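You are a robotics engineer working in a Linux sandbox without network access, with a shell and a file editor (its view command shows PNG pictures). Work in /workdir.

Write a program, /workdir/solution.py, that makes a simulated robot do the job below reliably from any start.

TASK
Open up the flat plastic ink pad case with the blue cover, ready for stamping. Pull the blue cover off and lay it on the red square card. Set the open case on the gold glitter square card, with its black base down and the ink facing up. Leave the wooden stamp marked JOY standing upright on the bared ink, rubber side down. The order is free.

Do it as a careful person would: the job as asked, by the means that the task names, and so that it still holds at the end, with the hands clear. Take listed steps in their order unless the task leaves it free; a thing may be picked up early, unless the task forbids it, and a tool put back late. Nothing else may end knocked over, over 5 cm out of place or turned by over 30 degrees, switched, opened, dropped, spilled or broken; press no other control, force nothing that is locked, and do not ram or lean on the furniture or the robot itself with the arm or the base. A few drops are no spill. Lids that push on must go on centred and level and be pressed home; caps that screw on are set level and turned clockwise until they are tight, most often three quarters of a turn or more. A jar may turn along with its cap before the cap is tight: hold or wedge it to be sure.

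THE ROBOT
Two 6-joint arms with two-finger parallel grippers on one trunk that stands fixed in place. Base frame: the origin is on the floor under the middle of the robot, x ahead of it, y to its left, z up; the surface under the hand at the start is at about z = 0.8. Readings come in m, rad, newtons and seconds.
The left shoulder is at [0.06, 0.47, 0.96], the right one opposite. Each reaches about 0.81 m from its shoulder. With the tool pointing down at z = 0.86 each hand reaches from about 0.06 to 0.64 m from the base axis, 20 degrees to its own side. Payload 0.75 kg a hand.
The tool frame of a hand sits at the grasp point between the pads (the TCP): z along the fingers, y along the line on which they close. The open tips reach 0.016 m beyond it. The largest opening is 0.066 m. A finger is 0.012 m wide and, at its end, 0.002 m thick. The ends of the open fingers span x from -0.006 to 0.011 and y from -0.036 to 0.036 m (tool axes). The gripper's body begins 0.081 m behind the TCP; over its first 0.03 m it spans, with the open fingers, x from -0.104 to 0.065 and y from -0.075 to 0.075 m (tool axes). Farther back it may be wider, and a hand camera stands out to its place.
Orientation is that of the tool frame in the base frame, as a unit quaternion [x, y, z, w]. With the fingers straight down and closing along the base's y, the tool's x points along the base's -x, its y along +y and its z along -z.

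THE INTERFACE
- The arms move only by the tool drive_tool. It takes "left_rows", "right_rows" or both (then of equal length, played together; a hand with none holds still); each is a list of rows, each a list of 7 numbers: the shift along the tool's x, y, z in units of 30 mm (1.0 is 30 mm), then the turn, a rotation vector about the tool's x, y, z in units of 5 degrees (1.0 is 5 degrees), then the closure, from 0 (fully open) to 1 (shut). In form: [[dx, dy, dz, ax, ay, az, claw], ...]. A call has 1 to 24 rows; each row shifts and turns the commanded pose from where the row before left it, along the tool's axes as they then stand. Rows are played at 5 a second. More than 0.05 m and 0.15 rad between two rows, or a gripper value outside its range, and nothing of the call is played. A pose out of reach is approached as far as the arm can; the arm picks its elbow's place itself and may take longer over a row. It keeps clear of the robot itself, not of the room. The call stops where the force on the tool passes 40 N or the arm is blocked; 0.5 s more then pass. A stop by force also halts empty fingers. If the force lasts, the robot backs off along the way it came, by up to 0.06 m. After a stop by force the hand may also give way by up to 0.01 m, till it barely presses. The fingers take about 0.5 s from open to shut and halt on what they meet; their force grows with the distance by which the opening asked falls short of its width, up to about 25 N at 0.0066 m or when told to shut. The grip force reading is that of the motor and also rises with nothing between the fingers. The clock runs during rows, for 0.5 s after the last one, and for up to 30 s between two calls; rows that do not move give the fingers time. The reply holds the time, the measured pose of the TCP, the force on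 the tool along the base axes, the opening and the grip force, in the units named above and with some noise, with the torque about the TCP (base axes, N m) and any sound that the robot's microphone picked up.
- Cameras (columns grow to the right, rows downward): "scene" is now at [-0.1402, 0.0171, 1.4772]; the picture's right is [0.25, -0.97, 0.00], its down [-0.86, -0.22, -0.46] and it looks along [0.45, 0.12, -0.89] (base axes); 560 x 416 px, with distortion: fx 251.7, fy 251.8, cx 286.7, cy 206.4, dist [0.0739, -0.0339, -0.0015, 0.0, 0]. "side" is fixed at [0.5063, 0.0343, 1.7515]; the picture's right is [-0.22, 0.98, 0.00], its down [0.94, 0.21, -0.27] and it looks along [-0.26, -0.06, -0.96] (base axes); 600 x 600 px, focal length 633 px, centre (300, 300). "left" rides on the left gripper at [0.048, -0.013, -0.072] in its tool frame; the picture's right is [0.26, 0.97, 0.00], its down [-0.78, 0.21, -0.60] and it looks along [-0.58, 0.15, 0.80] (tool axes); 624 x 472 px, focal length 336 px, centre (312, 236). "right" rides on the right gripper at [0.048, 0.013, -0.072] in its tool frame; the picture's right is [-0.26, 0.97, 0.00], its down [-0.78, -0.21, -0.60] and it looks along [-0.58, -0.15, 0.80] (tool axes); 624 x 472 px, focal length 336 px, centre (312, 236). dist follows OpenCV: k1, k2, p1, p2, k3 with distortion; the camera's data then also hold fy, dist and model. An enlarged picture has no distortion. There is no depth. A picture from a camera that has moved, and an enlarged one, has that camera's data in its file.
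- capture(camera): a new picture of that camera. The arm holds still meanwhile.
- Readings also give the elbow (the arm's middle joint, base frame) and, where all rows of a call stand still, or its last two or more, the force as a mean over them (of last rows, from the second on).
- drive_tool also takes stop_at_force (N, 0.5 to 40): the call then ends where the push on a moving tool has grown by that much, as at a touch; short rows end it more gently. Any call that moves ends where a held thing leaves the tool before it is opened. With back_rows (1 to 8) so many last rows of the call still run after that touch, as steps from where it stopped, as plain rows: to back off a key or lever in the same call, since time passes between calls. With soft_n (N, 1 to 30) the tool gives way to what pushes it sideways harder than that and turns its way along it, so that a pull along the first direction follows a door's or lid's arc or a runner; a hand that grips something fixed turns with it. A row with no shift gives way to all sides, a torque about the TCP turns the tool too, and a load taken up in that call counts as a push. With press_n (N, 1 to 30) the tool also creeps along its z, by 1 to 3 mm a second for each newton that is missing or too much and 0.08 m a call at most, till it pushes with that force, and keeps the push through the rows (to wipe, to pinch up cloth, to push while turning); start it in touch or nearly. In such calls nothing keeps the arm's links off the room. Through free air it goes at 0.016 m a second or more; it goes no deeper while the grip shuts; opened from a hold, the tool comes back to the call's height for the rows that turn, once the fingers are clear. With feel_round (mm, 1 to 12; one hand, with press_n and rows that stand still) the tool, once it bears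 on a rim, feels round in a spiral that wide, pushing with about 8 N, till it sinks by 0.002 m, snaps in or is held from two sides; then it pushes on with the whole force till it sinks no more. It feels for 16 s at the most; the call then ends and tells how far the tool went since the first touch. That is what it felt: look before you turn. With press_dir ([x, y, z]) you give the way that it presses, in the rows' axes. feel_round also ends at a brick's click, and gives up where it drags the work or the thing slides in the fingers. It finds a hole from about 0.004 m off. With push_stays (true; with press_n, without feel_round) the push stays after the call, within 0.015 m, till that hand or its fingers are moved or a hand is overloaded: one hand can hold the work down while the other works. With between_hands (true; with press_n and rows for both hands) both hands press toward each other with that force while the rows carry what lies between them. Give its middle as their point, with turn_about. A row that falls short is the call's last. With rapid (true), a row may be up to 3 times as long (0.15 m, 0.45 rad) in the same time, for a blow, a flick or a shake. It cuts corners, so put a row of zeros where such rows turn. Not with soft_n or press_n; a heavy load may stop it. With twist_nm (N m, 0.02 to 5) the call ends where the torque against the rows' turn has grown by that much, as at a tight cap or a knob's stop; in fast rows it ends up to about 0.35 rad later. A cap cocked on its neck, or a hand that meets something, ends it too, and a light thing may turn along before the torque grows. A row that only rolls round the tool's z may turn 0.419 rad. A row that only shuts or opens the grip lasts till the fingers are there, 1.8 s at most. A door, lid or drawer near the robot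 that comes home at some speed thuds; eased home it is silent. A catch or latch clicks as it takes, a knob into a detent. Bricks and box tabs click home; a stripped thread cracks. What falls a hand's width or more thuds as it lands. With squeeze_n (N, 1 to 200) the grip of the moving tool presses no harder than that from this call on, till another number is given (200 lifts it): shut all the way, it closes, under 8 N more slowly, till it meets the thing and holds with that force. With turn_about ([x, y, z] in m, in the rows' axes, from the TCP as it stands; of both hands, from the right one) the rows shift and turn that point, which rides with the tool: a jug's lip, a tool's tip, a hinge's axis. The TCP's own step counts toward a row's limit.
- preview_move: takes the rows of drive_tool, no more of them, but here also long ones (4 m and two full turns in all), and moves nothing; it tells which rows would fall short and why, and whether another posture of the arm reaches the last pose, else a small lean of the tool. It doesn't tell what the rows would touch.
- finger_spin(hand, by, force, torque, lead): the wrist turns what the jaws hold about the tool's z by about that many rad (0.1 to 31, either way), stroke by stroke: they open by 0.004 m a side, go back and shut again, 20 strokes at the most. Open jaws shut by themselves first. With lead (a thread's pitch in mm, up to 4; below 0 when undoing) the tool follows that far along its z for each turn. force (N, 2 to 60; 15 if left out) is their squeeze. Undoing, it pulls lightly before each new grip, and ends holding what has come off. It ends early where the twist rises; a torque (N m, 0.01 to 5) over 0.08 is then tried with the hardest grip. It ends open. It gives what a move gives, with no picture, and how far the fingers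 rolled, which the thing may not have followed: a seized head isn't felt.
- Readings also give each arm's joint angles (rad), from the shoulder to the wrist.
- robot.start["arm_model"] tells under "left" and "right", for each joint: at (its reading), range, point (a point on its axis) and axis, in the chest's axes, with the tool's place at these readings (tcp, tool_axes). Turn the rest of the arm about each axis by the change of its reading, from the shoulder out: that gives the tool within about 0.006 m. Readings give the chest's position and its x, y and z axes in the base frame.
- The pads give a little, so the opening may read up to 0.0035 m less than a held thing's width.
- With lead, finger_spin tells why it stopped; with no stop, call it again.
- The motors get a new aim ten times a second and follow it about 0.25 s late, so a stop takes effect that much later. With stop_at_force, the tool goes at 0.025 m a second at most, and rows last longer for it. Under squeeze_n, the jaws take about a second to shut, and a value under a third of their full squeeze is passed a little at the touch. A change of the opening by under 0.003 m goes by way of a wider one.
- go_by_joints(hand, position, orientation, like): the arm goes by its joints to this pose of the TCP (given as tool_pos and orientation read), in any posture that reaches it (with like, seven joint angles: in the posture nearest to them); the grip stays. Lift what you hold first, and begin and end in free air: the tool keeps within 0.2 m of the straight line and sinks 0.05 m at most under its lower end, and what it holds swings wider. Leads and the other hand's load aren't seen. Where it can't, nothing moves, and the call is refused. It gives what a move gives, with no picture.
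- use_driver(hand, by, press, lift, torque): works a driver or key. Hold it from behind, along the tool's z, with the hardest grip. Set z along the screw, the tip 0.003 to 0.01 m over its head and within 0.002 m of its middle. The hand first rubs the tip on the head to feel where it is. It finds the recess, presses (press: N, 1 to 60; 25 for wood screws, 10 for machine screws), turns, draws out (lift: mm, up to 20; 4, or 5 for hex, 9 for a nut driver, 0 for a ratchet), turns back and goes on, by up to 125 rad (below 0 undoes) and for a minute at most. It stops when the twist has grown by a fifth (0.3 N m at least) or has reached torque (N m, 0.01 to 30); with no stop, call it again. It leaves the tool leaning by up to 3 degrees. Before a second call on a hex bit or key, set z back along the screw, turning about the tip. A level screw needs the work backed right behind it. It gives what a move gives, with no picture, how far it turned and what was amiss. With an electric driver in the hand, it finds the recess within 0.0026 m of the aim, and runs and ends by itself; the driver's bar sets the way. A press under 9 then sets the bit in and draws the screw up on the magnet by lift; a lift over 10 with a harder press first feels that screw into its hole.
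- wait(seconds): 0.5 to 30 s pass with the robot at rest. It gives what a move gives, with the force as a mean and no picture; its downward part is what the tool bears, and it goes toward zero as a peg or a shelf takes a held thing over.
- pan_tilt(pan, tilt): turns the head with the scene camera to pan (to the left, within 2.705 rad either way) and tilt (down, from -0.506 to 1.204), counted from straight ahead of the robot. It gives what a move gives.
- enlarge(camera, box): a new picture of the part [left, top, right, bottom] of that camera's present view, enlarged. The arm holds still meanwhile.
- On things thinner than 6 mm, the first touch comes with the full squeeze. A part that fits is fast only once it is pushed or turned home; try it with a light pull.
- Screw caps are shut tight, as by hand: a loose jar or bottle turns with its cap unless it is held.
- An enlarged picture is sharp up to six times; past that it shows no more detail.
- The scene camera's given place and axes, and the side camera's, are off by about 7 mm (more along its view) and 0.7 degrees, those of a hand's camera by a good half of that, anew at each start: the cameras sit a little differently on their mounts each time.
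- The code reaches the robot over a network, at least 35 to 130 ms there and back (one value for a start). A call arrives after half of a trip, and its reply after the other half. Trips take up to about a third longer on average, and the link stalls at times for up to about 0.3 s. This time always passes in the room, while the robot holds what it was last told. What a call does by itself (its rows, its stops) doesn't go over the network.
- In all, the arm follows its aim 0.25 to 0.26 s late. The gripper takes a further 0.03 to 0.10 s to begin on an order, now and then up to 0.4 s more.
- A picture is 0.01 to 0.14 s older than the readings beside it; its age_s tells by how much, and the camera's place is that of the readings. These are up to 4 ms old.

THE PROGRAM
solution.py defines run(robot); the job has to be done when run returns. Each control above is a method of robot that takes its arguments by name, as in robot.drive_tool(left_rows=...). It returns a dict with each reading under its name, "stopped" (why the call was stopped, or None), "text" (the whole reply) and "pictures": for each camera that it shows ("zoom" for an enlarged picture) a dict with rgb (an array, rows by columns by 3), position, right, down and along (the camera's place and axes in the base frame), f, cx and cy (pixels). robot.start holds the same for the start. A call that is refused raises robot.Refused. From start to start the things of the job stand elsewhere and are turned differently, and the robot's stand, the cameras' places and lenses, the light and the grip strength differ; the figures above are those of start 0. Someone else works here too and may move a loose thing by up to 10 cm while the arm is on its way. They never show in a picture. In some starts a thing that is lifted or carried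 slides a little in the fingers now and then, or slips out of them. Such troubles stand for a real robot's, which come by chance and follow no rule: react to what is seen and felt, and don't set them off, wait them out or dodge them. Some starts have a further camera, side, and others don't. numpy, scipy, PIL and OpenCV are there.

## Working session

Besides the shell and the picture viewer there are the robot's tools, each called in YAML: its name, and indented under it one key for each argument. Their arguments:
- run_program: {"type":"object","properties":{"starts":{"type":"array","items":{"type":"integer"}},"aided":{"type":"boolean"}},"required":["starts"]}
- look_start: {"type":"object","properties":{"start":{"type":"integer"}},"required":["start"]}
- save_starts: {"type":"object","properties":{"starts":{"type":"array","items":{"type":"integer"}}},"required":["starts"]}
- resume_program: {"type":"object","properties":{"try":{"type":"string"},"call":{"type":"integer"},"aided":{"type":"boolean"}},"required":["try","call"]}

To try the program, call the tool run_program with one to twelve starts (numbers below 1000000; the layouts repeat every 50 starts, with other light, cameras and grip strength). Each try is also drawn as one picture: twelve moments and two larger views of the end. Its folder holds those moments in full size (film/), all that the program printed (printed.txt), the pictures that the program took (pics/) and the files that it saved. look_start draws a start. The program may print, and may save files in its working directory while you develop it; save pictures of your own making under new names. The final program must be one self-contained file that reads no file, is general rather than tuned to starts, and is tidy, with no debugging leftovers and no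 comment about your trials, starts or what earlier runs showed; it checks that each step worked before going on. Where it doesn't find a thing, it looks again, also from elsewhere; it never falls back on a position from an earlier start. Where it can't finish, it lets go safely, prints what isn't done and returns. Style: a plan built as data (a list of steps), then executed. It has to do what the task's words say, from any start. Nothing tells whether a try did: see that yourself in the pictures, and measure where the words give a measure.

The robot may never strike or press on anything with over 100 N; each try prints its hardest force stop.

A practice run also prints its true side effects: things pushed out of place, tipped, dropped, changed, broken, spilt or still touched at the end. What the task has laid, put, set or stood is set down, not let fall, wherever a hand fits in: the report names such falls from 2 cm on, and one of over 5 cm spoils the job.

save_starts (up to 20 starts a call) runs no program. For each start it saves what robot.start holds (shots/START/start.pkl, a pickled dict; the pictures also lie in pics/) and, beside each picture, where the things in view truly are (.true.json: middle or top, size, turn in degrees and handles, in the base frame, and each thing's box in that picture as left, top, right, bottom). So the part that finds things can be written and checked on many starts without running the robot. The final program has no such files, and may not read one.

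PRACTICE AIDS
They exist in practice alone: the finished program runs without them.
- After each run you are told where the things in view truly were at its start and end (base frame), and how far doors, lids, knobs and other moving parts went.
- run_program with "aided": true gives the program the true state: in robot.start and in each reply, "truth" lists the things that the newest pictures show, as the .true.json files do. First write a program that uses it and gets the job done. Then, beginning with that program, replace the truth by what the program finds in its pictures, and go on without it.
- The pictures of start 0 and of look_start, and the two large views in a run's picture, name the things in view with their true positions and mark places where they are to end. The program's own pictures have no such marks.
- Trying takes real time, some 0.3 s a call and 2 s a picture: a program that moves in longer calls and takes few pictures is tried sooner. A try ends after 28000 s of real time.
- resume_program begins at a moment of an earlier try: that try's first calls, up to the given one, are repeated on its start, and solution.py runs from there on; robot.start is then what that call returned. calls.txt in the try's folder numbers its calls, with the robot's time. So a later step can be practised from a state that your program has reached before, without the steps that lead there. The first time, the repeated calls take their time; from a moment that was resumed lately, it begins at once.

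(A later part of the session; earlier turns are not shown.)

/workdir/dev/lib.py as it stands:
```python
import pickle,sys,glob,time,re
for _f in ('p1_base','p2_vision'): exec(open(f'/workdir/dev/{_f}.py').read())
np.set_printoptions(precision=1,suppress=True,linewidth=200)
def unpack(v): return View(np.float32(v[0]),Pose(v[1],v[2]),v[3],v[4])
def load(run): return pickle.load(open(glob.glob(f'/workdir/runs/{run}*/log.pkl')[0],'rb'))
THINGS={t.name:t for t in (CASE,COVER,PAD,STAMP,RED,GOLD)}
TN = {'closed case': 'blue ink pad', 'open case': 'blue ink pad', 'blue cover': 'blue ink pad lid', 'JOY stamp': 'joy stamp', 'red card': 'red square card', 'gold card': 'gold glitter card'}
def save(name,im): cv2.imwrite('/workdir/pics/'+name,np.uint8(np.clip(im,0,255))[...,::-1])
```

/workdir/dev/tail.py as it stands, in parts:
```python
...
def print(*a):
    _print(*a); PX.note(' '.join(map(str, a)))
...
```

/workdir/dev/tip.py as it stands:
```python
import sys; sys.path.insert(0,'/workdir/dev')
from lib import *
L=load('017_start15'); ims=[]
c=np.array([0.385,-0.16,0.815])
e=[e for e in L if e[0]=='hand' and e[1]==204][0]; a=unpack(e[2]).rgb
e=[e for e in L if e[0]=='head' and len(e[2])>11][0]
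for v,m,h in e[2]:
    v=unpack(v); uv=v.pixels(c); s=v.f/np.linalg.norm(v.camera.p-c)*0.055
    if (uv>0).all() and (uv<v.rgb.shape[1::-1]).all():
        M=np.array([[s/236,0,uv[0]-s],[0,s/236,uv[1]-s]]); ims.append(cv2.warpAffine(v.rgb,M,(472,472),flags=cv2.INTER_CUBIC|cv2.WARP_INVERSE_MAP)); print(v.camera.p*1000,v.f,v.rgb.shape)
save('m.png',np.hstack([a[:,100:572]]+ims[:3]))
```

```bash
cd /workdir && cat dev/p4_job.py
```

```text
# ---------------------------------------------------------------- handling

@dataclass(frozen=True)
class Grip:
    """A hold across a thing's width, with the camera's side of the hand towards the thing's x."""
    back: float           # how far the fingertips stand back from the thing's middle
    height: float         # of the fingertips above the thing's underside
    lean: float
    squeeze: float        # newtons

    @property
    def pose(self):
        axes = hand_axes(0.0, self.lean)
        return Pose(np.array([-self.back, 0.0, self.height]) - axes @ TIP, axes)


BY_TOUCH = -0.004         # a height that the fingertips never get to: they stop on the table

# The holding fingers can't help pinching the cover too, so they squeeze lightly.
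HOLD_BASE = Grip(0.009, BY_TOUCH, 33 * DEG, 6.5)
PULL_COVER = Grip(0.017, 0.0105, 35 * DEG, 25.0)
CARRY_GRIPS = {thing: [Grip(0.002, height, lean * DEG, 18.0) for lean in (20, 32)]
               for thing, height in {CASE: 0.004, COVER: 0.004, PAD: BY_TOUCH, STAMP: 0.013}.items()}
CARRY_HEIGHTS = {CASE: 0.035, COVER: 0.035, PAD: 0.035, STAMP: 0.026}     # just over what may be in the way
LOOK_HEIGHT = 0.07        # of the fingertips at a first look
OVERSHOOT = 0.065         # a load this far past its target lets the hand's camera see most of the target
PARKS = {"left": Pose(np.array([0.39, 0.33, 1.03]), hand_axes(-90 * DEG, 30 * DEG)),
         "right": Pose(np.array([0.39, -0.33, 1.03]), hand_axes(90 * DEG, 30 * DEG))}
TILES = [(0.39, y) for y in (-0.27, 0.03, 0.33)]
LEFT_TILES = list(product((0.28, 0.55), (0.14, 0.44)))
RIGHT_TILES = [(x, -y) for x, y in LEFT_TILES]
SPARE_SPOTS = [level(xy, 90 * DEG) for xy in product(np.arange(0.30, 0.41, 0.02), np.arange(-0.08, 0.13, 0.02))]


def ahead(pose, distance):
    return pose.shifted(pose.R[:, 0] * distance)


def at_height(pose, z):
    return level(pose.p, pose.yaw, z)


class Bench:
    """The robot at its table, and where its head camera last saw the things."""

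    def __init__(self, robot):
        self.robot = robot
        self.left, self.right = self.arms = [Arm(robot.start, side) for side in ("left", "right")]
        self.seen = {}
        self.last = {}                    # where each thing was last seen or put
        self.bias = np.zeros(3)           # from the head camera's places to the hands'

    # ------------------------------------------------------------ moving

    def drive(self, arm, rows, **options):
        for first in range(0, len(rows), 24):
            try:
                reply = self.robot.drive_tool(**{arm.side + "_rows": rows[first:first + 24]}, **options)
            except self.robot.Refused as refusal:
                arm.forget_command()
                raise Trouble(str(refusal)) from refusal
            troubles = [reply["stopped"]] if reply["stopped"] else []
            for each in self.arms:
                each.read(reply)
                if reply["stopped"]:
                    each.forget_command()
                if each.load and each.opening < each.load.size[1] - 0.008:
                    troubles.append(f"the {each.load.name} has left the {each.side} hand")
                    each.load = None
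            if troubles:
                raise Trouble("; ".join(troubles))

    def move(self, arm, goal, stride=0.025):
        way = arm.route(goal, arm.q, stride)
        if way is None:
            raise Trouble(f"the {arm.side} hand can't get to {np.round(goal.p, 2)}")
        self.drive(arm, arm.rows_along(way))

    def nudge(self, arm, shift):
        jacobian = arm.forward(arm.aim_q)[1]
        self.drive(arm, arm.rows_to(arm.aim_q + np.linalg.solve(jacobian, np.r_[shift, 0, 0, 0])))

    def creep(self, arm, place, within):
        """Nudge the hand down to a place; True if it stops following first (friction swamps the forces)."""
        lost = 0.0
        for _ in range(24):
            miss, height = place - arm.tool.p, arm.tool.p[2]
            if miss[2] > -within:
                break
            step = np.clip(miss * (0.5 * (lost < MM), 0.5 * (lost < MM), 1), -0.0025, 0.0025)
            if arm.aim.p[2] > height - 0.003:         # the joints' slack is yet to be taken up
                self.move(arm, arm.tool.shifted(step))
            else:
                self.nudge(arm, step)
            missed = arm.tool.p[2] - height - step[2]
            lost = lost + missed if missed > -0.4 * step[2] else 0.0
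            if lost > 0.0045:
                self.nudge(arm, UP * lost)
                return True
        return False

    def settle(self, arm, goal, within):
        """Come onto a pose from above, so that friction acts the same way throughout; True at a touch."""
        for _ in range(3):
            miss = goal.p - arm.tool.p
            twist = np.linalg.norm(rotation_vector(goal.R.T @ arm.tool.R))
            if miss[2] > within:
                self.move(arm, goal.shifted(UP * 0.009), 0.012)
            elif miss[2] < -0.009 or np.linalg.norm(miss[:2]) > 0.004 or twist > 2 * DEG:
                self.move(arm, goal.shifted(UP * 0.004), 0.012)
        return self.creep(arm, goal.p, within)

    def set_fingers(self, arm, opening, **options):
        arm.claw = 1 - min(opening / FULL_OPENING, 1)
        self.drive(arm, [[0.0] * 6 + [arm.claw]] * 3, **options)

    def release(self, arm):
        width, arm.load = arm.load.size[1] if arm.load else FULL_OPENING, None
        self.set_fingers(arm, width + 0.018)

    def withdraw(self, arm):
        """Take the empty hand up and back from where it worked, and park it."""
        if arm.claw == 1:
            self.release(arm)
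        if arm.tool.p[2] < TABLE + 0.1:
            self.move(arm, arm.tool.shifted(UP * 0.035 - arm.tool.R[:, 2] * 0.04), 0.015)
        arm.claw = 0.0
        if np.linalg.norm(arm.tool.p - PARKS[arm.side].p) > 0.03:
            self.move(arm, PARKS[arm.side], 0.03)

    def let_go(self):
        """Set down whatever is held, best where it came from, and park both hands."""
        for arm in sorted(self.arms, key=lambda arm: (arm.load is not None, arm is self.right)):
            with suppress(Trouble):
                if arm.load and arm.origin:
                    self.put(arm, arm.origin)
            with suppress(Trouble):
                if arm.load:
                    self.creep(arm, arm.tool.p - UP * 0.06, MM)
            for _ in range(2):
                with suppress(Trouble):
                    self.withdraw(arm)

    # ------------------------------------------------------------ looking

    def picture(self, camera):
        return View.of(self.robot.capture(camera=camera)["pictures"][camera])

    def calibrate(self, arm):
        """Park a hand, and find its fingers in its own camera, which sits a little askew on its mount."""
        looks = [(self.picture(arm.side), arm.tool)]
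        self.withdraw(arm)
        looks.append((self.picture(arm.side), arm.tool))
        fits = [(tool, *locate_fingers(view, tool, arm.opening, arm is self.right)) for view, tool in looks]
        offsets = [(tool.inverse() @ fit).p for tool, fit, share in fits if share > 0.7]
        if offsets:
            arm.fingers = np.mean(offsets, axis=0)

    def head_views(self, tiles, pan, tilt):
        self.robot.pan_tilt(pan=pan, tilt=tilt)
        whole, views = self.picture("scene"), []
        for x, y in tiles:
            corners = whole.pixels(np.array(list(product((x - 0.2, x + 0.2), (y - 0.2, y + 0.2), [TABLE]))))
            box = np.r_[corners.min(axis=0), corners.max(axis=0)].astype(int).tolist()
            views.append((View.of(self.robot.enlarge(camera="scene", box=box)["pictures"]["zoom"]), (x, y), 0.18))
        return views

    def hand_views(self):
        """The table from above, by each empty hand in turn, in the head camera's terms."""
        views = []
        for arm, (x, y) in product(self.arms, TILES):
            if not any(each.load for each in self.arms) and y * PARKS[arm.side].p[1] > -0.02:
                with suppress(Trouble):
                    self.move(arm, replace(PARKS[arm.side], p=np.array([x, 0.8 * y, 1.03])))
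                    view = arm.corrected(self.picture(arm.side))
                    views.append((replace(view, camera=view.camera.shifted(-self.bias)), (x, y), 0.24))
                self.let_go()
        return views

    def survey(self):
        """Find all things; while one is missing, look farther round and then from the hands."""
        views = []
        for look in (lambda: self.head_views(TILES, 0.0, 0.9),
                     lambda: self.head_views(LEFT_TILES, 0.4, 1.0) + self.head_views(RIGHT_TILES, -0.4, 1.0),
                     self.hand_views):
            views += look()
            self.seen = overview(views, self.last)
            if self.seen.keys() >= {RED, GOLD, STAMP} and (CASE in self.seen or self.seen.keys() >= {PAD, COVER}):
                break
        self.last |= self.seen

    def where(self, thing):
        if thing not in self.seen:
            raise Trouble(f"the {thing.name} is not in sight")
        return self.seen[thing].shifted(self.bias)

    def sight(self, arm, thing, guess, slack=ANYHOW, near=False):
        """A thing's pose as this hand's camera sees it, facing the same way as the guess."""
        view = arm.corrected(self.picture(arm.side))
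        if arm.load not in (None, thing):
            view = view.without(arm.load, arm.tool @ arm.held)
        pose, share = refine(view, thing, guess, slack) if near else (None, 0.0)
        if share < 0.7:
            pose = locate(view, thing, guess.p, 0.12, guess.p[2], guess, slack)[1]
        if pose is None:
            raise Trouble(f"the {arm.side} hand does not see the {thing.name}")
        return pose.turned(round((guess.yaw - pose.yaw) / thing.symmetry) * thing.symmetry)

    def take_bearings(self, arm, thing, pose, turn=0.0):
        """Learn from a thing at rest how the arm's readings are off; returns the thing's pose then."""
        pose = arm.straighten(pose, about_up(pose.yaw + turn))
        arm.floor = pose.p[2] - (self.seen[thing].p[2] - TABLE)
        return pose

    # ------------------------------------------------------------ gripping and placing

    def hover(self, arm, thing, pose, grip):
        """Take a first look at a thing from above its grip, and follow it if it has been moved."""
        noted = self.seen[thing]
        for _ in range(3):
            self.move(arm, (pose @ grip.pose).shifted(UP * (LOOK_HEIGHT - grip.height)))
            guess, pose = pose, self.sight(arm, thing, pose)
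            if apart(pose, guess) < 0.03:
                break
            pose = at_height(pose, guess.p[2])
        if apart(pose, noted) > 0.045:
            return self.take_bearings(arm, thing, pose)
        pose = self.take_bearings(arm, thing, pose, wrap(noted.yaw - pose.yaw, thing.symmetry))
        self.bias = (pose.p - noted.p) * (1, 1, 0)
        return pose

    def take(self, arm, thing, pose, grip):
        """Steer the fingers round a thing by the hand's camera and shut them; returns the thing's pose."""
        arm.claw = 1 - min((thing.size[1] + 0.018) / FULL_OPENING, 1)
        clear = height = thing.size[2] - grip.height + 0.008
        for _ in range(6):
            touched = self.settle(arm, (pose @ grip.pose).shifted(UP * height), 0.002 if height else MM)
            guess, pose = pose, self.sight(arm, thing, pose, near=True)
            if apart(pose, guess) > 0.02:
                raise Trouble(f"the {thing.name} has been moved")
            pose = self.take_bearings(arm, thing, pose)
            hand = pose.inverse() @ arm.tool
            along, across, above = np.abs(hand.p - grip.pose.p - UP * height)
            if max(along, across) > 0.005 or np.linalg.norm(rotation_vector(grip.pose.R.T @ hand.R)) > 5 * DEG:
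                self.move(arm, arm.tool.shifted(UP * (clear - height + 0.003)))
                height = clear
            elif height:
                height = 0.0
            elif above < 0.002 or touched and grip.height + above < 0.007:
                break
        else:
            raise Trouble(f"the {arm.side} hand does not come to rest at the {thing.name}")
        self.set_fingers(arm, 0.0, squeeze_n=grip.squeeze)
        if abs(arm.opening - thing.size[1]) > 0.005:
            raise Trouble(f"the {arm.side} hand has not got the {thing.name}")
        arm.load, arm.held, arm.origin = thing, arm.tool.inverse() @ pose, None
        return pose

    def check_load(self, arm):
        """See how the load lies in the fingers: it may have slid."""
        arm.held = arm.tool.inverse() @ self.sight(arm, arm.load, arm.tool @ arm.held, near=True)

    def lift(self, arm):
        rise = arm.floor + CARRY_HEIGHTS[arm.load] + 0.002 - (arm.tool @ arm.held).p[2]
        self.move(arm, arm.tool.shifted(UP * rise), 0.012)
        self.check_load(arm)

    def carry(self, arm, pose):
        self.move(arm, at_height(pose, arm.floor + CARRY_HEIGHTS[arm.load]) @ arm.held.inverse(), 0.018)

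    def aim_at(self, arm, target, pose):
        """Carry the load just past its target, which it would else hide, and measure the target there."""
        for _ in range(4):
            self.carry(arm, ahead(pose, OVERSHOOT))
            guess, pose = pose, self.sight(arm, target, at_height(pose, arm.floor), LEVEL)
            if apart(pose, guess) < 0.008:
                return at_height(pose, arm.floor + target.size[2])
        raise Trouble(f"the {target.name} can't be made out behind the {arm.load.name}")

    def put(self, arm, pose):
        """Carry the load to a pose, lower it till it rests and let it go."""
        self.carry(arm, pose)
        self.check_load(arm)
        goal = pose @ arm.held.inverse()
        if not self.settle(arm, goal.shifted(UP * 0.004), 0.002):
            self.creep(arm, goal.p - UP * 0.02, MM)
        self.last[arm.load] = pose.shifted(-self.bias)
        self.release(arm)

    def fetch(self, thing, ends):
        """Have a thing in the hand that best brings it to one of these ends; returns that arm and end."""
        def cost(arm, start, hold, end, first):
            stations = first + [ahead(end, OVERSHOOT), end]
            return arm.strain([station @ hold for station in stations]) + 0.2 * abs(wrap(end.yaw - start.yaw))

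        options = [(cost(arm, arm.tool @ arm.held, arm.held.inverse(), end, []), arm, None, None, end)
                   for arm in self.arms if arm.load is thing for end in ends]
        if not options:
            starts = [self.where(thing).turned(turn) for turn in (0, np.pi)]
            options = [(cost(arm, start, grip.pose, end, [start]), arm, start, grip, end)
                       for arm, start, grip, end in product(self.arms, starts, CARRY_GRIPS[thing], ends)]
        strain, arm, start, grip, end = min(options, key=lambda option: option[0])
        if strain == np.inf:
            raise OutOfReach(f"no hand gets the {thing.name} to its place")
        if grip:
            arm.origin = self.take(arm, thing, self.hover(arm, thing, start, grip), grip)
            self.lift(arm)
        return arm, end

    def bring_to_middle(self, thing):
        """Set a thing down on a free spot that both hands reach."""
        def drawback(spot):
            crowding = sum(max(0.0, 0.11 - apart(spot, self.where(other))) for other in self.seen if other is not thing)
            return 10 * crowding + apart(spot, level((0.36, 0.03), 0))

        spot = next((spot for spot in sorted(SPARE_SPOTS, key=drawback) if self.strain_of_opening(spot) < 1.4), None)
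        if spot is None:
            raise Trouble("there is no spot that both hands reach")
        arm, end = self.fetch(thing, [spot, spot.turned(np.pi)])
        self.put(arm, at_height(end, arm.floor))
        self.withdraw(arm)

    def stack(self, thing, target):
        """Set a thing on the middle of another, edges in line."""
        ends = [self.where(target).turned(turn) for turn in np.arange(0, 6, target.symmetry)]
        for other in (STAMP, PAD, COVER):
            covers = self.rests_on(other, target, 0.06) or other is STAMP and self.rests_on(other, thing, 0.035)
            if covers and other not in (thing, target):
                return self.bring_to_middle(other)
        try:
            arm, end = self.fetch(thing, ends)
        except OutOfReach:
            return self.bring_to_middle(thing)
        self.put(arm, self.aim_at(arm, target, end))
        self.withdraw(arm)

    def rests_on(self, thing, target, within):
        return thing in self.seen and target in self.seen and apart(self.seen[thing], self.seen[target]) < within

    # ------------------------------------------------------------ opening the case

    def strain_of_opening(self, case):
        case = facing_left(case)
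        return max(self.right.strain([case @ HOLD_BASE.pose]),
                   self.left.strain([case.turned(np.pi) @ PULL_COVER.pose]))

    def is_open(self):
        return CASE not in self.seen and PAD in self.last

    def case_in_reach(self):
        return self.is_open() or CASE in self.seen and self.strain_of_opening(self.where(CASE)) < 1.6

    def uncover(self):
        """The right hand holds the case down while the left one pulls the cover up."""
        left, right = self.arms
        case = self.hover(left, CASE, facing_left(self.where(CASE)).turned(np.pi), PULL_COVER)
        self.move(left, ahead(case, -0.1).shifted(UP * 0.09) @ PULL_COVER.pose)
        self.take(right, CASE, self.hover(right, CASE, facing_left(self.where(CASE)), HOLD_BASE), HOLD_BASE)
        self.nudge(right, UP * -0.007)
        self.move(left, ahead(case, -0.03).shifted(UP * 0.02) @ PULL_COVER.pose)
        case = self.take(left, CASE, case, PULL_COVER)
        gap = left.tool.p[2] - right.tool.p[2]
        self.move(left, left.tool.shifted(UP * 0.004))
        for _ in range(12):
            if left.tool.p[2] - right.tool.p[2] > gap + 0.014:
                break
            self.nudge(left, UP * 0.004)
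        else:
            raise Trouble("the cover does not come off")
        self.last[PAD] = self.seen[PAD] = self.seen.pop(CASE)
        left.load, left.held = COVER, left.held @ Pose(UP * CASE.mark[2], np.eye(3))
        self.carry(left, ahead(case, -0.015))
        left.origin = ahead(case, -0.09)
        self.carry(left, left.origin)
        self.withdraw(right)
        self.check_load(left)


def facing_left(pose):
    return pose if np.sin(pose.yaw) > 0 else pose.turned(np.pi)


# ---------------------------------------------------------------- the plan

@dataclass(frozen=True)
class Step:
    name: str
    do: Callable
    done: Callable


def stacking(name, thing, target, within):
    return Step(name, lambda bench: bench.stack(thing, target), lambda bench: bench.rests_on(thing, target, within))


PLAN = [
    Step("bring the closed case within reach of both hands",
         lambda bench: bench.bring_to_middle(CASE), Bench.case_in_reach),
    Step("pull the blue cover off", Bench.uncover, Bench.is_open),
    stacking("lay the cover on the red card", COVER, RED, within=0.015),
    stacking("set the open case on the gold card", PAD, GOLD, within=0.015),
    stacking("stand the JOY stamp on the ink", STAMP, PAD, within=0.008),
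]
TRIES = 7


def run(robot):
    bench = Bench(robot)
    for arm in bench.arms:
        bench.calibrate(arm)
    bench.survey()
    tries = dict.fromkeys(PLAN, 0)
    while step := next((step for step in PLAN if tries[step] < TRIES and not step.done(bench)), None):
        tries[step] += 1
        print(f"Step: {step.name}")
        try:
            step.do(bench)
        except Trouble as trouble:
            print(f"Trouble: {trouble}")
            bench.let_go()
        if not any(arm.load for arm in bench.arms):
            bench.survey()
    bench.let_go()
    missing = [step.name for step in PLAN if not step.done(bench)]
    print("Not done: " + "; ".join(missing) if missing else "All done.")
```

```bash
cd /workdir && sed -i 's/len(e\[2\])>11/len(e[2])>=11/' dev/tip.py && python dev/tip.py; ls runs/017_start15 runs/017_start15/film; ls runs/017_start15/pics | tail -50; grep -E "^ *[0-9]+ " runs/017_start15/trace.txt | awk '$1>=180 && $1<=230' | cut -c1-200
```

```text
[-126.4   -0.  1493.7] 1020.1 (414, 560, 3)
[-126.4   -0.  1493.7] 1040.4 (414, 560, 3)
[-138.7  -28.7 1486. ] 739.5 (414, 560, 3)
[-138.7  -28.7 1486. ] 1011.6 (414, 560, 3)
[-138.7  -28.7 1486. ] 1058.0 (414, 560, 3)
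runs/017_start15:
calls.txt
film
film.png
log.pkl
pics
printed.txt
solution.py
trace.txt

runs/017_start15/film:
00_0s.png
01_39s.png
02_82s.png
03_133s.png
04_188s.png
05_261s.png
06_309s.png
07_361s.png
08_434s.png
09_479s.png
10_525s.png
11_543s.png
305_zoom.json
305_zoom.png
306_zoom.json
306_zoom.png
309_scene.json
309_scene.png
310_zoom.json
310_zoom.png
311_zoom.json
311_zoom.png
312_zoom.json
312_zoom.png
314_scene.json
314_scene.png
315_zoom.json
315_zoom.png
316_zoom.json
316_zoom.png
317_zoom.json
317_zoom.png
318_zoom.json
318_zoom.png
320_scene.json
320_scene.png
321_zoom.json
321_zoom.png
322_zoom.json
322_zoom.png
323_zoom.json
323_zoom.png
324_zoom.json
324_zoom.png
327_scene.json
327_scene.png
328_zoom.json
328_zoom.png
329_zoom.json
329_zoom.png
330_zoom.json
330_zoom.png
332_right.json
332_right.png
336_scene.json
336_scene.png
337_zoom.json
337_zoom.png
338_zoom.json
338_zoom.png
339_zoom.json
339_zoom.png
180   r  3 rows -> [351.2 -51.6 807.3] op 66.1 F [-7.4 -6.8  6.9] | other z 1033.7 op 66.1 
181   r  5 rows -> [353.3 -73.8 877. ] op 66.1 F [11.3 12.6 -6.2] | other z 1033.7 op 66.1 
182   r 11 rows -> [ 388.7 -334.2 1032.2] op 66.1 F [ 1.2  0.5 -9.2] | other z 1033.7 op 66.1 
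187 HEAD JOY stamp [ 387.2 -199.6  800. ] yaw 8.6 tilt [ 0. -0.] | true [387, -207, 813] y9 t0
187 HEAD open case [359.3 -43.5 800. ] yaw 100.7 tilt [ 0. -0.] | true [357, -47, 807] y-80 t0
187 HEAD blue cover [378.7 208.8 800. ] yaw 38.2 tilt [0. 0.] | true [376, 208, 806] y-142 t0
187 HEAD red card [374.4 209.3 800. ] yaw 38.1 tilt [-0. -0.] | true [374, 210, 800] y-142 t0
187 HEAD gold card [356. -42. 800.] yaw 13.0 tilt [0. 0.] | true [355, -46, 800] y103 t0
187 Step: stand the JOY stamp on the ink
188   r 24 rows -> [ 379.2 -272.2  963.4] op 66.1 F [-6.5 -5.3  1.2] | other z 1033.7 op 66.1 
189   r 24 rows -> [ 368.8 -207.5  897.3] op 66.1 F [ 7.5 13.2 -3.4] | other z 1033.7 op 66.1 
190   r  3 rows -> [ 367.  -201.9  889.7] op 66.1 F [ 7.  12.  -4.5] | other z 1033.7 op 66.1 
191 SEE r JOY stamp [ 391.6 -196.8  800.9] yaw 10.0 tilt [ 1.  -0.9] | off [14.5  2.5  0.9] | true [387, -207, 813] y9 t0
192   r  4 rows -> [ 382.8 -200.6  855. ] op 48.3 F [-8.9 -7.7  4.1] | other z 1033.7 op 66.1 
193   r  1 rows -> [ 384.1 -200.   852.9] op 48.3 F [-8.8 -7.2  5.1] | other z 1033.7 op 66.1 
194   r  1 rows -> [ 384.8 -199.8  851.1] op 48.3 F [-8.  -6.5  4.8] | other z 1033.7 op 66.1 
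195 SEE r JOY stamp [ 391.8 -196.7  800.3] yaw 8.9 tilt [-0.1  0.7] | off [-1.4  2.2 -1. ] | true [387, -207, 813] y9 t0
196   r  2 rows -> [ 382.5 -195.4  835.2] op 48.3 F [-5.  -7.3  4.6] | other z 1033.7 op 66.1 
197   r  1 rows -> [ 382.9 -194.7  833. ] op 48.3 F [-6.4 -5.7  5.3] | other z 1033.7 op 66.1 
198   r  1 rows -> [ 383.9 -193.8  831. ] op 48.3 F [-3.7 -1.6  4.2] | other z 1033.7 op 66.1 
199   r  1 rows -> [ 384.8 -194.   830.3] op 48.3 F [0.5 3.7 4.5] | other z 1033.7 op 66.1 
200   r  1 rows -> [ 384.9 -194.1  828.2] op 48.3 F [1.2 2.7 4.9] | other z 1033.7 op 66.1 
201 SEE r JOY stamp [ 391.  -194.6  800.8] yaw 9.3 tilt [ 1.8 -0.6] | off [-0.7  1.5  0.5] | true [387, -207, 813] y9 t0
202   r  3 rows -> [ 385.  -193.6  828. ] op 29.0 F [0.6 2.4 6.1] | other z 1033.7 op 66.1 
203   r  3 rows -> [ 384.6 -192.6  859.6] op 22.7 F [ 0.7 -1.4 -9.6] | other z 1033.7 op 66.1 
204 SEE r JOY stamp None | off None | true [391, -182, 822] y6 t47
204 Trouble: the right hand does not see the JOY stamp
205   r  1 rows -> [ 384.1 -193.1  860. ] op 0.0 F [-0.7 -2.  -1.3] | other z 1033.7 op 66.1 t: 295.4
206   r  3 rows -> [ 384.2 -193.5  860.1] op 65.8 F [-1.5 -3.8 -0.7] | other z 1033.7 op 66.1 
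207   r  5 rows -> [ 361.1 -198.   928.8] op 65.8 F [ 2.  -2.1 -9.5] | other z 1033.7 op 66.1 
208   r 24 rows -> [ 378.4 -273.9  986. ] op 65.8 F [ 0.2  1.  -8.3] | other z 1033.7 op 66.1 
209   r 18 rows -> [ 389.  -332.  1030.6] op 65.8 F [14.6  2.5  4. ] | other z 1033.7 op 66.1 
214 HEAD open case [359.2 -43.5 800. ] yaw 100.9 tilt [0. 0.] | true [357, -47, 807] y-80 t0
214 HEAD blue cover [378.8 208.8 800. ] yaw 38.2 tilt [0. 0.] | true [376, 208, 806] y-142 t0
214 HEAD red card [374.5 209.3 800. ] yaw 38.1 tilt [-0. -0.] | true [374, 210, 800] y-142 t0
214 HEAD gold card [356. -42. 800.] yaw 13.0 tilt [0. 0.] | true [355, -46, 800] y103 t0
226 HEAD JOY stamp [672.7 419.2 800. ] yaw 80.0 tilt [ 0. -0.] | true [385, -160, 815] y-4 t90
226 HEAD open case [359.2 -43.5 800. ] yaw 100.9 tilt [0. 0.] | true [357, -47, 807] y-80 t0
226 HEAD blue cover [374.2 211.  800. ] yaw 38.2 tilt [0. 0.] | true [376, 208, 806] y-142 t0
226 HEAD red card [375. 211. 800.] yaw 38.0 tilt [0. 0.] | true [374, 210, 800] y-142 t0
226 HEAD gold card [356. -42. 800.] yaw 13.0 tilt [0. 0.] | true [355, -46, 800] y103 t0
226 Step: stand the JOY stamp on the ink
226 Trouble: no hand gets the JOY stamp to its place
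```

View /workdir/pics/m.png

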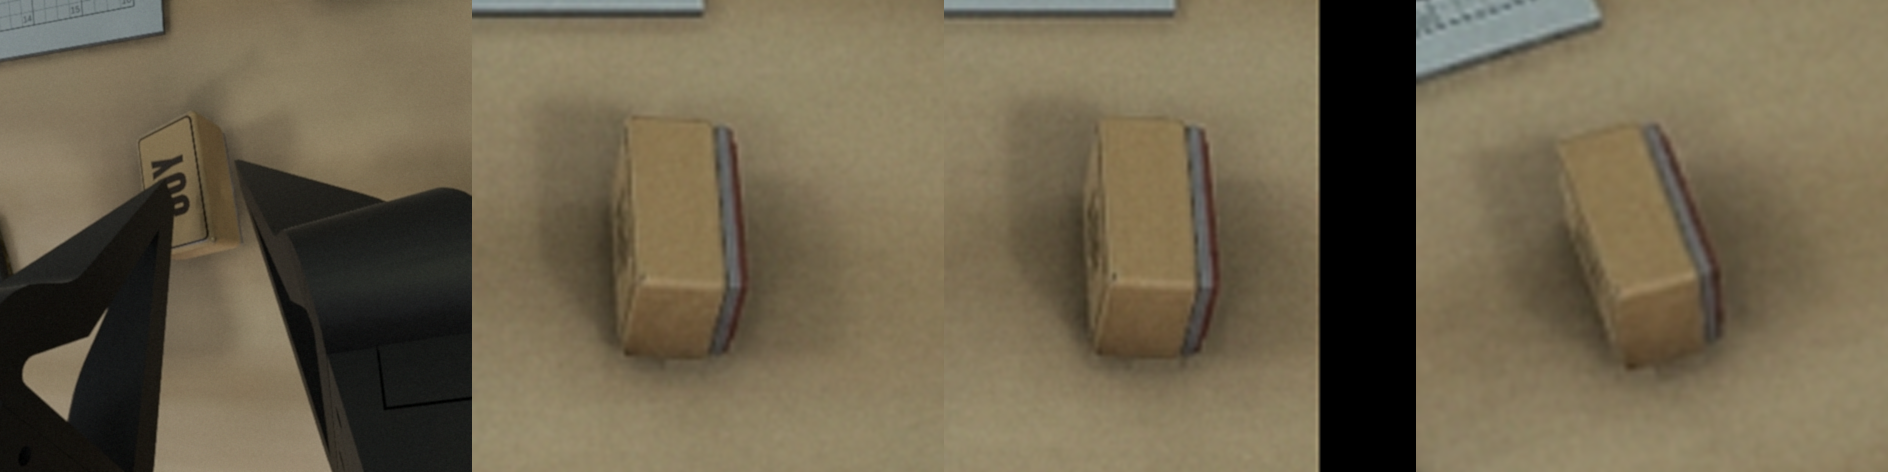

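```bash
cd /workdir && for d in runs/016* runs/017*; do echo "$d: $(grep -h Trouble $d/printed.txt | cut -c1-110 | head -3 | tr '\n' '|')"; done; python - <<'E'
import json,glob,numpy as np
f=sorted(glob.glob('shots/0/pics/*side*.true.json'))[0]
T=json.load(open(f))
T=T if isinstance(T,list) else T.get('things',T)
for t in T: print({k:t[k] for k in t if k!='box'})
E
ls shots
```

```text
runs/016_start0: Trouble: the red card is not in sight|Trouble: the red card is not in sight|Trouble: the red card is not in sight|
runs/016_start2: Trouble: the closed case has left the left hand|Trouble: the open case has been moved|
runs/016_start3: 
runs/016_start4: Trouble: the left hand does not see the closed case|
runs/016_start5: 
runs/016_start7: Trouble: stopped in row 4 (left hand): the held thing left the tool; the commanded pose is now the measured on|Trouble: stopped in row 4 (left hand): the held thing left the tool; the commanded pose is now the measured on|Trouble: the right hand does not see the JOY stamp|
runs/017_start10: Trouble: stopped in row 1 (right hand): the force on the tool passed its limit at 40 N (the readings are from |
runs/017_start11: Trouble: stopped in row 4 (right hand): the held thing left the tool; the commanded pose is now the measured o|
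runs/017_start12: Trouble: stopped in row 4 (left hand): the held thing left the tool; the commanded pose is now the measured on|Trouble: stopped in row 4 (left hand): the held thing left the tool; the commanded pose is now the measured on|Trouble: stopped in row 10 (right hand): the held thing left the tool; the commanded pose is now the measured |
runs/017_start13: 
runs/017_start14: 
runs/017_start15: Trouble: the closed case has left the left hand|Trouble: the right hand has not got the closed case|Trouble: stopped in row 4 (right hand): the held thing left the tool; the commanded pose is now the measured o|
runs/017_start8: Trouble: the right hand has not got the closed case|Trouble: the right hand does not see the JOY stamp|
runs/017_start9: Trouble: the JOY stamp has been moved|
{'name': 'blue ink pad', 'centre': [0.47, 0.12, 0.807], 'size': [0.075, 0.052, 0.014], 'yaw': -90.0, 'tilt': 0, 'foot_top_z': [0.8, 0.813]}
{'name': 'red square card', 'centre': [0.366, 0.307, 0.8], 'size': [0.08, 0.08, 0.0], 'yaw': 66.0, 'tilt': 0, 'foot_top_z': [0.8, 0.8]}
{'name': 'gold glitter card', 'centre': [0.351, -0.084, 0.8], 'size': [0.08, 0.08, 0.0], 'yaw': -148.0, 'tilt': 0, 'foot_top_z': [0.8, 0.8]}
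{'name': 'joy stamp', 'centre': [0.444, -0.231, 0.813], 'size': [0.05, 0.03, 0.026], 'yaw': 79.0, 'tilt': 0, 'foot_top_z': [0.8, 0.826]}
{'name': 'blue ink pad lid', 'centre': [0.47, 0.12, 0.812], 'size': [0.075, 0.052, 0.011], 'yaw': -90.0, 'tilt': 0, 'foot_top_z': [0.807, 0.818]}
{'name': 'teal sparkle pen', 'centre': [0.527, -0.265, 0.806], 'size': [0.011, 0.011, 0.139], 'yaw': 92.0, 'tilt': 90, 'foot_top_z': [0.8, 0.811]}
{'name': 'teal pen cap', 'centre': [0.529, -0.32, 0.806], 'size': [0.011, 0.011, 0.04], 'yaw': 92.0, 'tilt': 90, 'foot_top_z': [0.8, 0.811]}
{'name': 'silver sparkle pen', 'centre': [0.564, -0.268, 0.806], 'size': [0.011, 0.011, 0.139], 'yaw': 95.0, 'tilt': 90, 'foot_top_z': [0.8, 0.811]}
{'name': 'small acrylic block', 'centre': [0.612, 0.092, 0.809], 'size': [0.048, 0.048, 0.01], 'yaw': -75.0, 'tilt': 0, 'foot_top_z': [0.804, 0.814]}
{'name': 'silver pen cap', 'centre': [0.569, -0.324, 0.806], 'size': [0.011, 0.011, 0.04], 'yaw': 95.0, 'tilt': 90, 'foot_top_z': [0.8, 0.811]}
{'name': 'medium silver snowflake', 'centre': [0.627, 0.102, 0.804], 'size': [0.05, 0.05, 0.0], 'yaw': -88.0, 'tilt': 0, 'foot_top_z': [0.804, 0.804]}
{'name': 'gold sparkle pen', 'centre': [0.601, -0.272, 0.806], 'size': [0.011, 0.011, 0.139], 'yaw': 98.0, 'tilt': 90, 'foot_top_z': [0.8, 0.811]}
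{'name': 'medium snowflake die', 'centre': [0.545, -0.425, 0.8], 'size': [0.052, 0.052, 0.001], 'yaw': -90.0, 'tilt': 0, 'foot_top_z': [0.8, 0.801]}
{'name': 'gold pen cap', 'centre': [0.608, -0.327, 0.806], 'size': [0.011, 0.011, 0.04], 'yaw': 98.0, 'tilt': 90, 'foot_top_z': [0.8, 0.811]}
{'name': 'glue nozzle', 'centre': [0.667, 0.112, 0.816], 'size': [0.018, 0.018, 0.033], 'yaw': -5.0, 'tilt': 90, 'foot_top_z': [0.807, 0.825]}
{'name': 'fine-tip glue bottle', 'centre': [0.664, 0.072, 0.816], 'size': [0.024, 0.024, 0.061], 'yaw': -5.0, 'tilt': 90, 'foot_top_z': [0.804, 0.828]}
0
1
10
11
12
13
14
15
16
17
18
19
2
3
4
5
6
7
8
9
```

View /workdir/runs/017_start15/film.png

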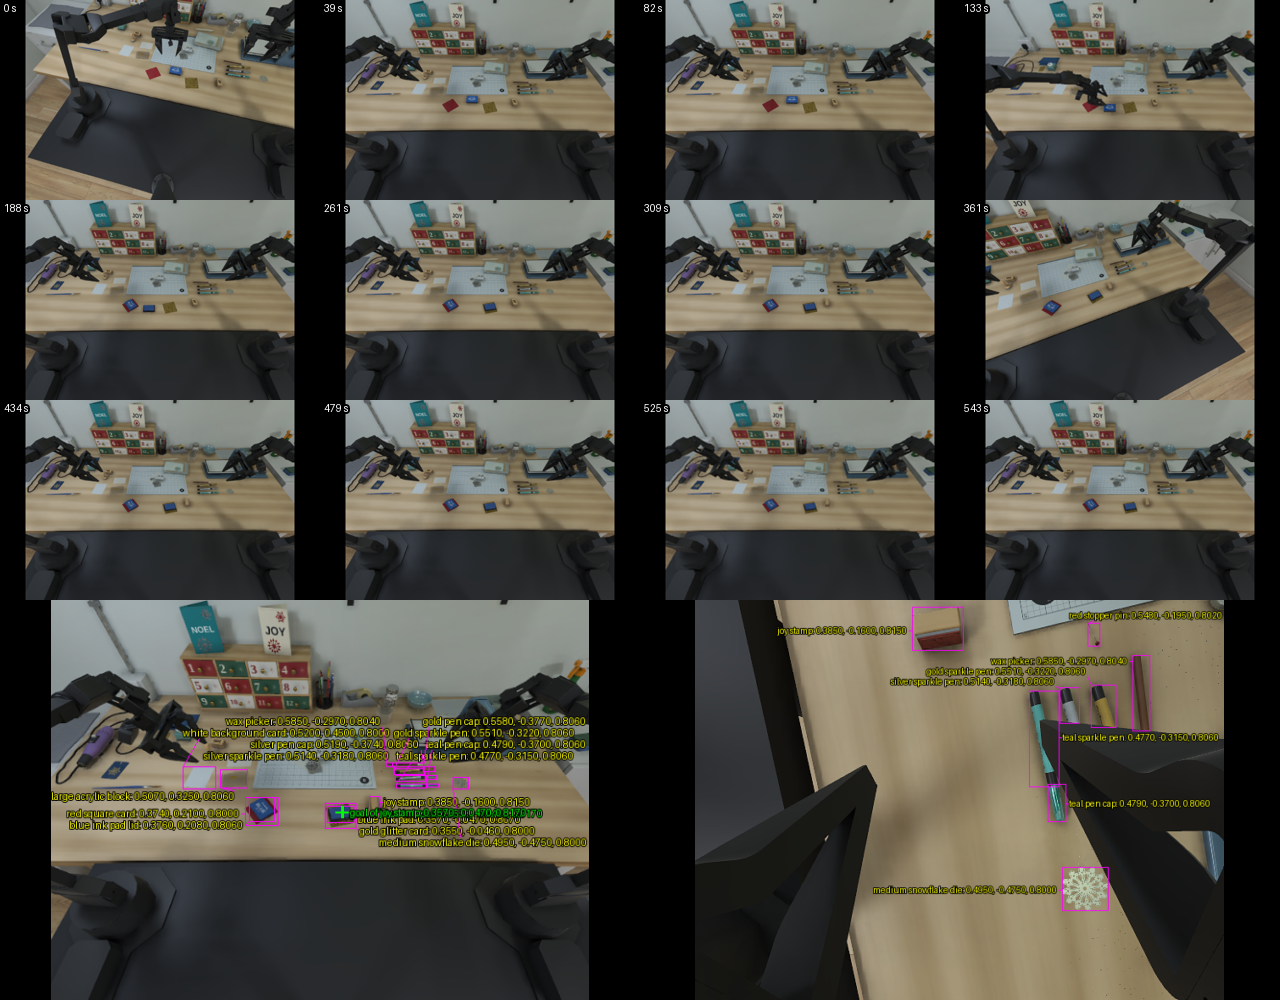

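```bash
cd /workdir && for d in runs/016_start{2,4,7} runs/017_start{8,9,11,12,15}; do echo "== $d"; grep -E "^ *[0-9]+ (Step|Trouble)" $d/trace.txt | cut -c1-100 | head -14; done; grep -E "^ *[0-9]+ " runs/016_start7/trace.txt | grep -B6 -A9 "does not see the JOY" | cut -c1-150;  grep -E "^ *[0-9]+ " runs/017_start8/trace.txt | grep -B6 -A9 "does not see the JOY" | cut -c1-150; grep -E "^ *[0-9]+ " runs/017_start12/trace.txt | grep -B6 -A9 "Trouble: stopped in row 10" | cut -c1-150
```

```text
== runs/016_start2
 11 Step: pull the blue cover off
 45 Trouble: the closed case has left the left hand
 59 Step: bring the closed case within reach of both hands
 90 Step: pull the blue cover off
135 Step: lay the cover on the red card
159 Step: set the open case on the gold card
164 Trouble: the open case has been moved
171 Step: set the open case on the gold card
203 Step: stand the JOY stamp on the ink
== runs/016_start4
 11 Step: bring the closed case within reach of both hands
 25 Trouble: the left hand does not see the closed case
 34 Step: pull the blue cover off
 72 Step: lay the cover on the red card
 88 Step: set the open case on the gold card
122 Step: stand the JOY stamp on the ink
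== runs/016_start7
 11 Step: bring the closed case within reach of both hands
 40 Step: pull the blue cover off
 76 Step: lay the cover on the red card
 98 Step: set the open case on the gold card
111 Trouble: stopped in row 4 (left hand): the held thing left the tool; the commanded pose is now t
119 Step: set the open case on the gold card
131 Trouble: stopped in row 4 (left hand): the held thing left the tool; the commanded pose is now t
139 Step: set the open case on the gold card
176 Step: set the open case on the gold card
205 Step: stand the JOY stamp on the ink
208 Trouble: the right hand does not see the JOY stamp
216 Step: stand the JOY stamp on the ink
== runs/017_start8
 11 Step: bring the closed case within reach of both hands
 45 Step: pull the blue cover off
 59 Trouble: the right hand has not got the closed case
 68 Step: pull the blue cover off
107 Step: lay the cover on the red card
126 Step: set the open case on the gold card
155 Step: stand the JOY stamp on the ink
160 Trouble: the right hand does not see the JOY stamp
167 Step: stand the JOY stamp on the ink
== runs/017_start9
 11 Step: pull the blue cover off
 49 Step: lay the cover on the red card
 71 Step: set the open case on the gold card
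103 Step: stand the JOY stamp on the ink
108 Trouble: the JOY stamp has been moved
115 Step: stand the JOY stamp on the ink
== runs/017_start11
 11 Step: bring the closed case within reach of both hands
 46 Step: pull the blue cover off
 86 Step: lay the cover on the red card
105 Step: set the open case on the gold card
117 Trouble: stopped in row 4 (right hand): the held thing left the tool; the commanded pose is now 
125 Step: set the open case on the gold card
156 Step: stand the JOY stamp on the ink
== runs/017_start12
 11 Step: bring the closed case within reach of both hands
 23 Trouble: stopped in row 4 (left hand): the held thing left the tool; the commanded pose is now t
 31 Step: bring the closed case within reach of both hands
 41 Trouble: stopped in row 4 (left hand): the held thing left the tool; the commanded pose is now t
 49 Step: bring the closed case within reach of both hands
 79 Step: pull the blue cover off
115 Step: lay the cover on the red card
134 Step: set the open case on the gold card
147 Trouble: stopped in row 10 (right hand): the held thing left the tool; the commanded pose is now
155 Step: set the open case on the gold card
168 Trouble: the right hand does not see the open case
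177 Step: set the open case on the gold card
212 Step: stand the JOY stamp on the ink
== runs/017_start15
 11 Step: bring the closed case within reach of both hands
 21 Trouble: the closed case has left the left hand
 29 Step: pull the blue cover off
 44 Trouble: the right hand has not got the closed case
 53 Step: bring the closed case within reach of both hands
 82 Step: pull the blue cover off
116 Step: lay the cover on the red card
135 Step: set the open case on the gold card
146 Trouble: stopped in row 4 (right hand): the held thing left the tool; the commanded pose is now 
154 Step: set the open case on the gold card
187 Step: stand the JOY stamp on the ink
204 Trouble: the right hand does not see the JOY stamp
226 Step: stand the JOY stamp on the ink
226 Trouble: no hand gets the JOY stamp to its place
205 HEAD blue cover [358.2 223.6 800. ] yaw 52.8 tilt [ 0. -0.] | true [359, 229, 806] y-127 t0
205 HEAD JOY stamp [ 447.8 -216.6  800. ] yaw 92.9 tilt [0. 0.] | true [454, -212, 813] y94 t0
205 Step: stand the JOY stamp on the ink
206   r 24 rows -> [ 433.7 -246.2  930.4] op 65.9 F [-16.2  -9.8  -1.2] | other z 1037.1 op 65.9 
207   r 11 rows -> [ 452.1 -208.   884.2] op 65.9 F [2.4 1.6 6.3] | other z 1037.2 op 65.9 
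208 SEE r JOY stamp None | off None | true [405, -198, 813] y108 t0
208 Trouble: the right hand does not see the JOY stamp
209   r  5 rows -> [ 452.  -191.5  955.3] op 65.9 F [-17.9 -14.6  -4. ] | other z 1037.3 op 65.9 
210   r 24 rows -> [ 401.  -305.9 1017.2] op 65.9 F [17.   3.9  2.5] | other z 1037.5 op 65.9 
211   r  5 rows -> [ 389.2 -329.6 1031. ] op 65.9 F [15.1  2.8  3.4] | other z 1037.5 op 65.9 
216 HEAD red card [355.6 223.4 800. ] yaw 52.7 tilt [ 0. -0.] | true [359, 229, 800] y-127 t0
216 HEAD gold card [358. -17. 800.] yaw 60.0 tilt [0. 0.] | true [362, -12, 800] y-120 t0
216 HEAD open case [359.9 -20.9 800. ] yaw 149.0 tilt [ 0. -0.] | true [364, -16, 807] y-31 t0
216 HEAD blue cover [358.2 223.5 800. ] yaw 52.7 tilt [ 0. -0.] | true [359, 229, 806] y-127 t0
216 HEAD JOY stamp [ 399.1 -202.1  800. ] yaw 107.7 tilt [ 0. -0.] | true [405, -198, 813] y108 t0
216 Step: stand the JOY stamp on the ink
155 Step: stand the JOY stamp on the ink
156   r  7 rows -> [ 427.1 -263.2  885.2] op 66.0 F [-13.7  -5.3   0.6] | other z 1040.4 op 66.0 
157 SEE r JOY stamp [ 419.5 -244.   801.5] yaw 118.8 tilt [ 1.2 -0.7] | off [-4.9 14.1  1.5] | true [419, -237, 813] y119 t0
158   r  3 rows -> [ 422.7 -251.7  855.3] op 48.2 F [3.8 0.  5.8] | other z 1040.5 op 66.0 
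159   r  1 rows -> [ 421.8 -250.6  850.5] op 48.2 F [-3.2 -2.5  4. ] | other z 1040.5 op 66.0 
160 SEE r JOY stamp None | off None | true [404, -185, 813] y119 t0
160 Trouble: the right hand does not see the JOY stamp
161   r  5 rows -> [ 429.2 -262.8  922.3] op 48.2 F [-0.6  0.5 -8.3] | other z 1040.6 op 66.0 
162   r  6 rows -> [ 388.8 -330.6 1032.2] op 66.0 F [14.6  3.   2.2] | other z 1040.7 op 66.0 
167 HEAD JOY stamp [ 403.2 -187.2  800. ] yaw 119.3 tilt [ 0. -0.] | true [404, -185, 813] y119 t0
167 HEAD open case [379.8 -98.1 800. ] yaw 125.7 tilt [ 0. -0.] | true [380, -94, 807] y-55 t0
167 HEAD blue cover [334.6 281.9 800. ] yaw 40.9 tilt [0. 0.] | true [337, 288, 806] y-140 t0
167 HEAD red card [333.5 279.8 800. ] yaw 41.9 tilt [-0. -0.] | true [338, 288, 800] y131 t0
167 HEAD gold card [376. -95. 800.] yaw 36.0 tilt [0. 0.] | true [377, -91, 800] y-54 t0
167 Step: stand the JOY stamp on the ink
168   r  9 rows -> [ 402.3 -179.5  885.6] op 66.0 F [-12.5  -7.7   1.6] | other z 1041.2 op 66.0 
142   r  1 rows -> [364.5  54.5 818.9] op 66.1 F [-3.4 -7.8 13.4] | other z 1038.6 op 66.1 
143 SEE r open case [362.4  65.5 802.3] yaw 90.1 tilt [0.1 0.1] | off [0.7 0.1 0.2] | true [361, 65, 807] y-90 t0
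144   r  3 rows -> [360.9  55.6 818.8] op 51.3 F [-10.4 -14.1  13. ] | other z 1038.7 op 66.1 
145   r  4 rows -> [361.   51.9 845.1] op 51.0 F [-0.7 -0.9 -9.3] | other z 1038.8 op 66.1 
146 SEE r open case [360.7  61.3 828.8] yaw 90.0 tilt [0.1 1.4] | off [-1.7 -0.1  0.5] | true [360, 61, 833] y-90 t1
147   r 13 rows -> [339.9   6.8 843.4] op 16.2 F [9.8 9.2 1.2] | other z 1039.2 op 66.1 t: 206.9
147 Trouble: stopped in row 10 (right hand): the held thing left the tool; the commanded pose is now the measured one; the open case has left the righ
148   r  3 rows -> [339.6   6.6 842.9] op 66.1 F [3.6 4.1 0.4] | other z 1039.2 op 66.1 
149   r  5 rows -> [347.7 -10.3 909.7] op 66.1 F [-2.2 -1.6 -9.2] | other z 1039.2 op 66.1 
150   r 12 rows -> [ 384.6 -331.3 1031.7] op 66.1 F [  0.1   1.8 -10.1] | other z 1039.2 op 66.1 
155 HEAD JOY stamp [ 334.3 -159.6  800. ] yaw -151.4 tilt [0. 0.] | true [339, -160, 813] y-151 t0
155 HEAD open case [340.6  33.1 800. ] yaw 107.5 tilt [0. 0.] | true [346, 33, 807] y-73 t0
155 HEAD blue cover [384.8 246.5 800. ] yaw 54.6 tilt [-0.  0.] | true [389, 247, 806] y-125 t0
155 HEAD red card [384.4 247.7 800. ] yaw 55.1 tilt [ 0. -0.] | true [391, 248, 800] y-125 t0
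155 HEAD gold card [364. -54. 800.] yaw 51.0 tilt [0. 0.] | true [369, -55, 800] y-40 t0
155 Step: set the open case on the gold card
```

```bash
cd /workdir && python - <<'E'
import json,glob,numpy as np
for s in range(20):
    T={}
    for f in glob.glob(f'shots/{s}/pics/*.true.json'):
        L=json.load(open(f)); L=L if isinstance(L,list) else L.get('things',L)
        for t in L: T[t['name']]=t
    st=T['joy stamp']; c=np.array(st['centre'][:2]); y=np.radians(st['yaw']); R=np.array([[np.cos(y),-np.sin(y)],[np.sin(y),np.cos(y)]])
    P=np.array([[a,b] for a in np.linspace(-.025,.025,11) for b in (-.015,.015)]+[[a,b] for a in (-.025,.025) for b in np.linspace(-.015,.015,7)])@R.T+c
    out=[]
    for n,t in T.items():
        if n in('joy stamp',) or t['foot_top_z'][1]<0.8035: continue
        yy=np.radians(t['yaw']); RR=np.array([[np.cos(yy),-np.sin(yy)],[np.sin(yy),np.cos(yy)]])
        sz=np.array([t['size'][2],t['size'][0]]) if t['tilt']==90 else np.array(t['size'][:2])
        d=np.linalg.norm(np.maximum(np.abs((P-t['centre'][:2])@RR)-sz/2,0),axis=1).min()
        out.append((round(d*1000),n,round((t['foot_top_z'][1]-.8)*1000)))
    print(s,st['centre'],st['yaw'],sorted(out)[:2])
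E
```

```text
0 [0.444, -0.231, 0.813] 79.0 [(56, 'teal sparkle pen', 11), (81, 'teal pen cap', 11)]
1 [0.291, -0.108, 0.813] 112.0 [(149, 'blue ink pad', 13), (149, 'blue ink pad lid', 18)]
2 [0.298, -0.122, 0.813] -169.0 [(154, 'blue ink pad', 13), (154, 'blue ink pad lid', 18)]
3 [0.44, -0.168, 0.813] -102.0 [(54, 'teal sparkle pen', 11), (173, 'blue ink pad', 13)]
4 [0.335, -0.26, 0.813] 149.0 [(105, 'teal sparkle pen', 11), (139, 'silver sparkle pen', 11)]
5 [0.466, -0.196, 0.813] 38.0 [(57, 'teal sparkle pen', 11), (81, 'silver sparkle pen', 11)]Traceback (most recent call last):
  File "<stdin>", line 11, in <module>
KeyError: 'foot_top_z'
```

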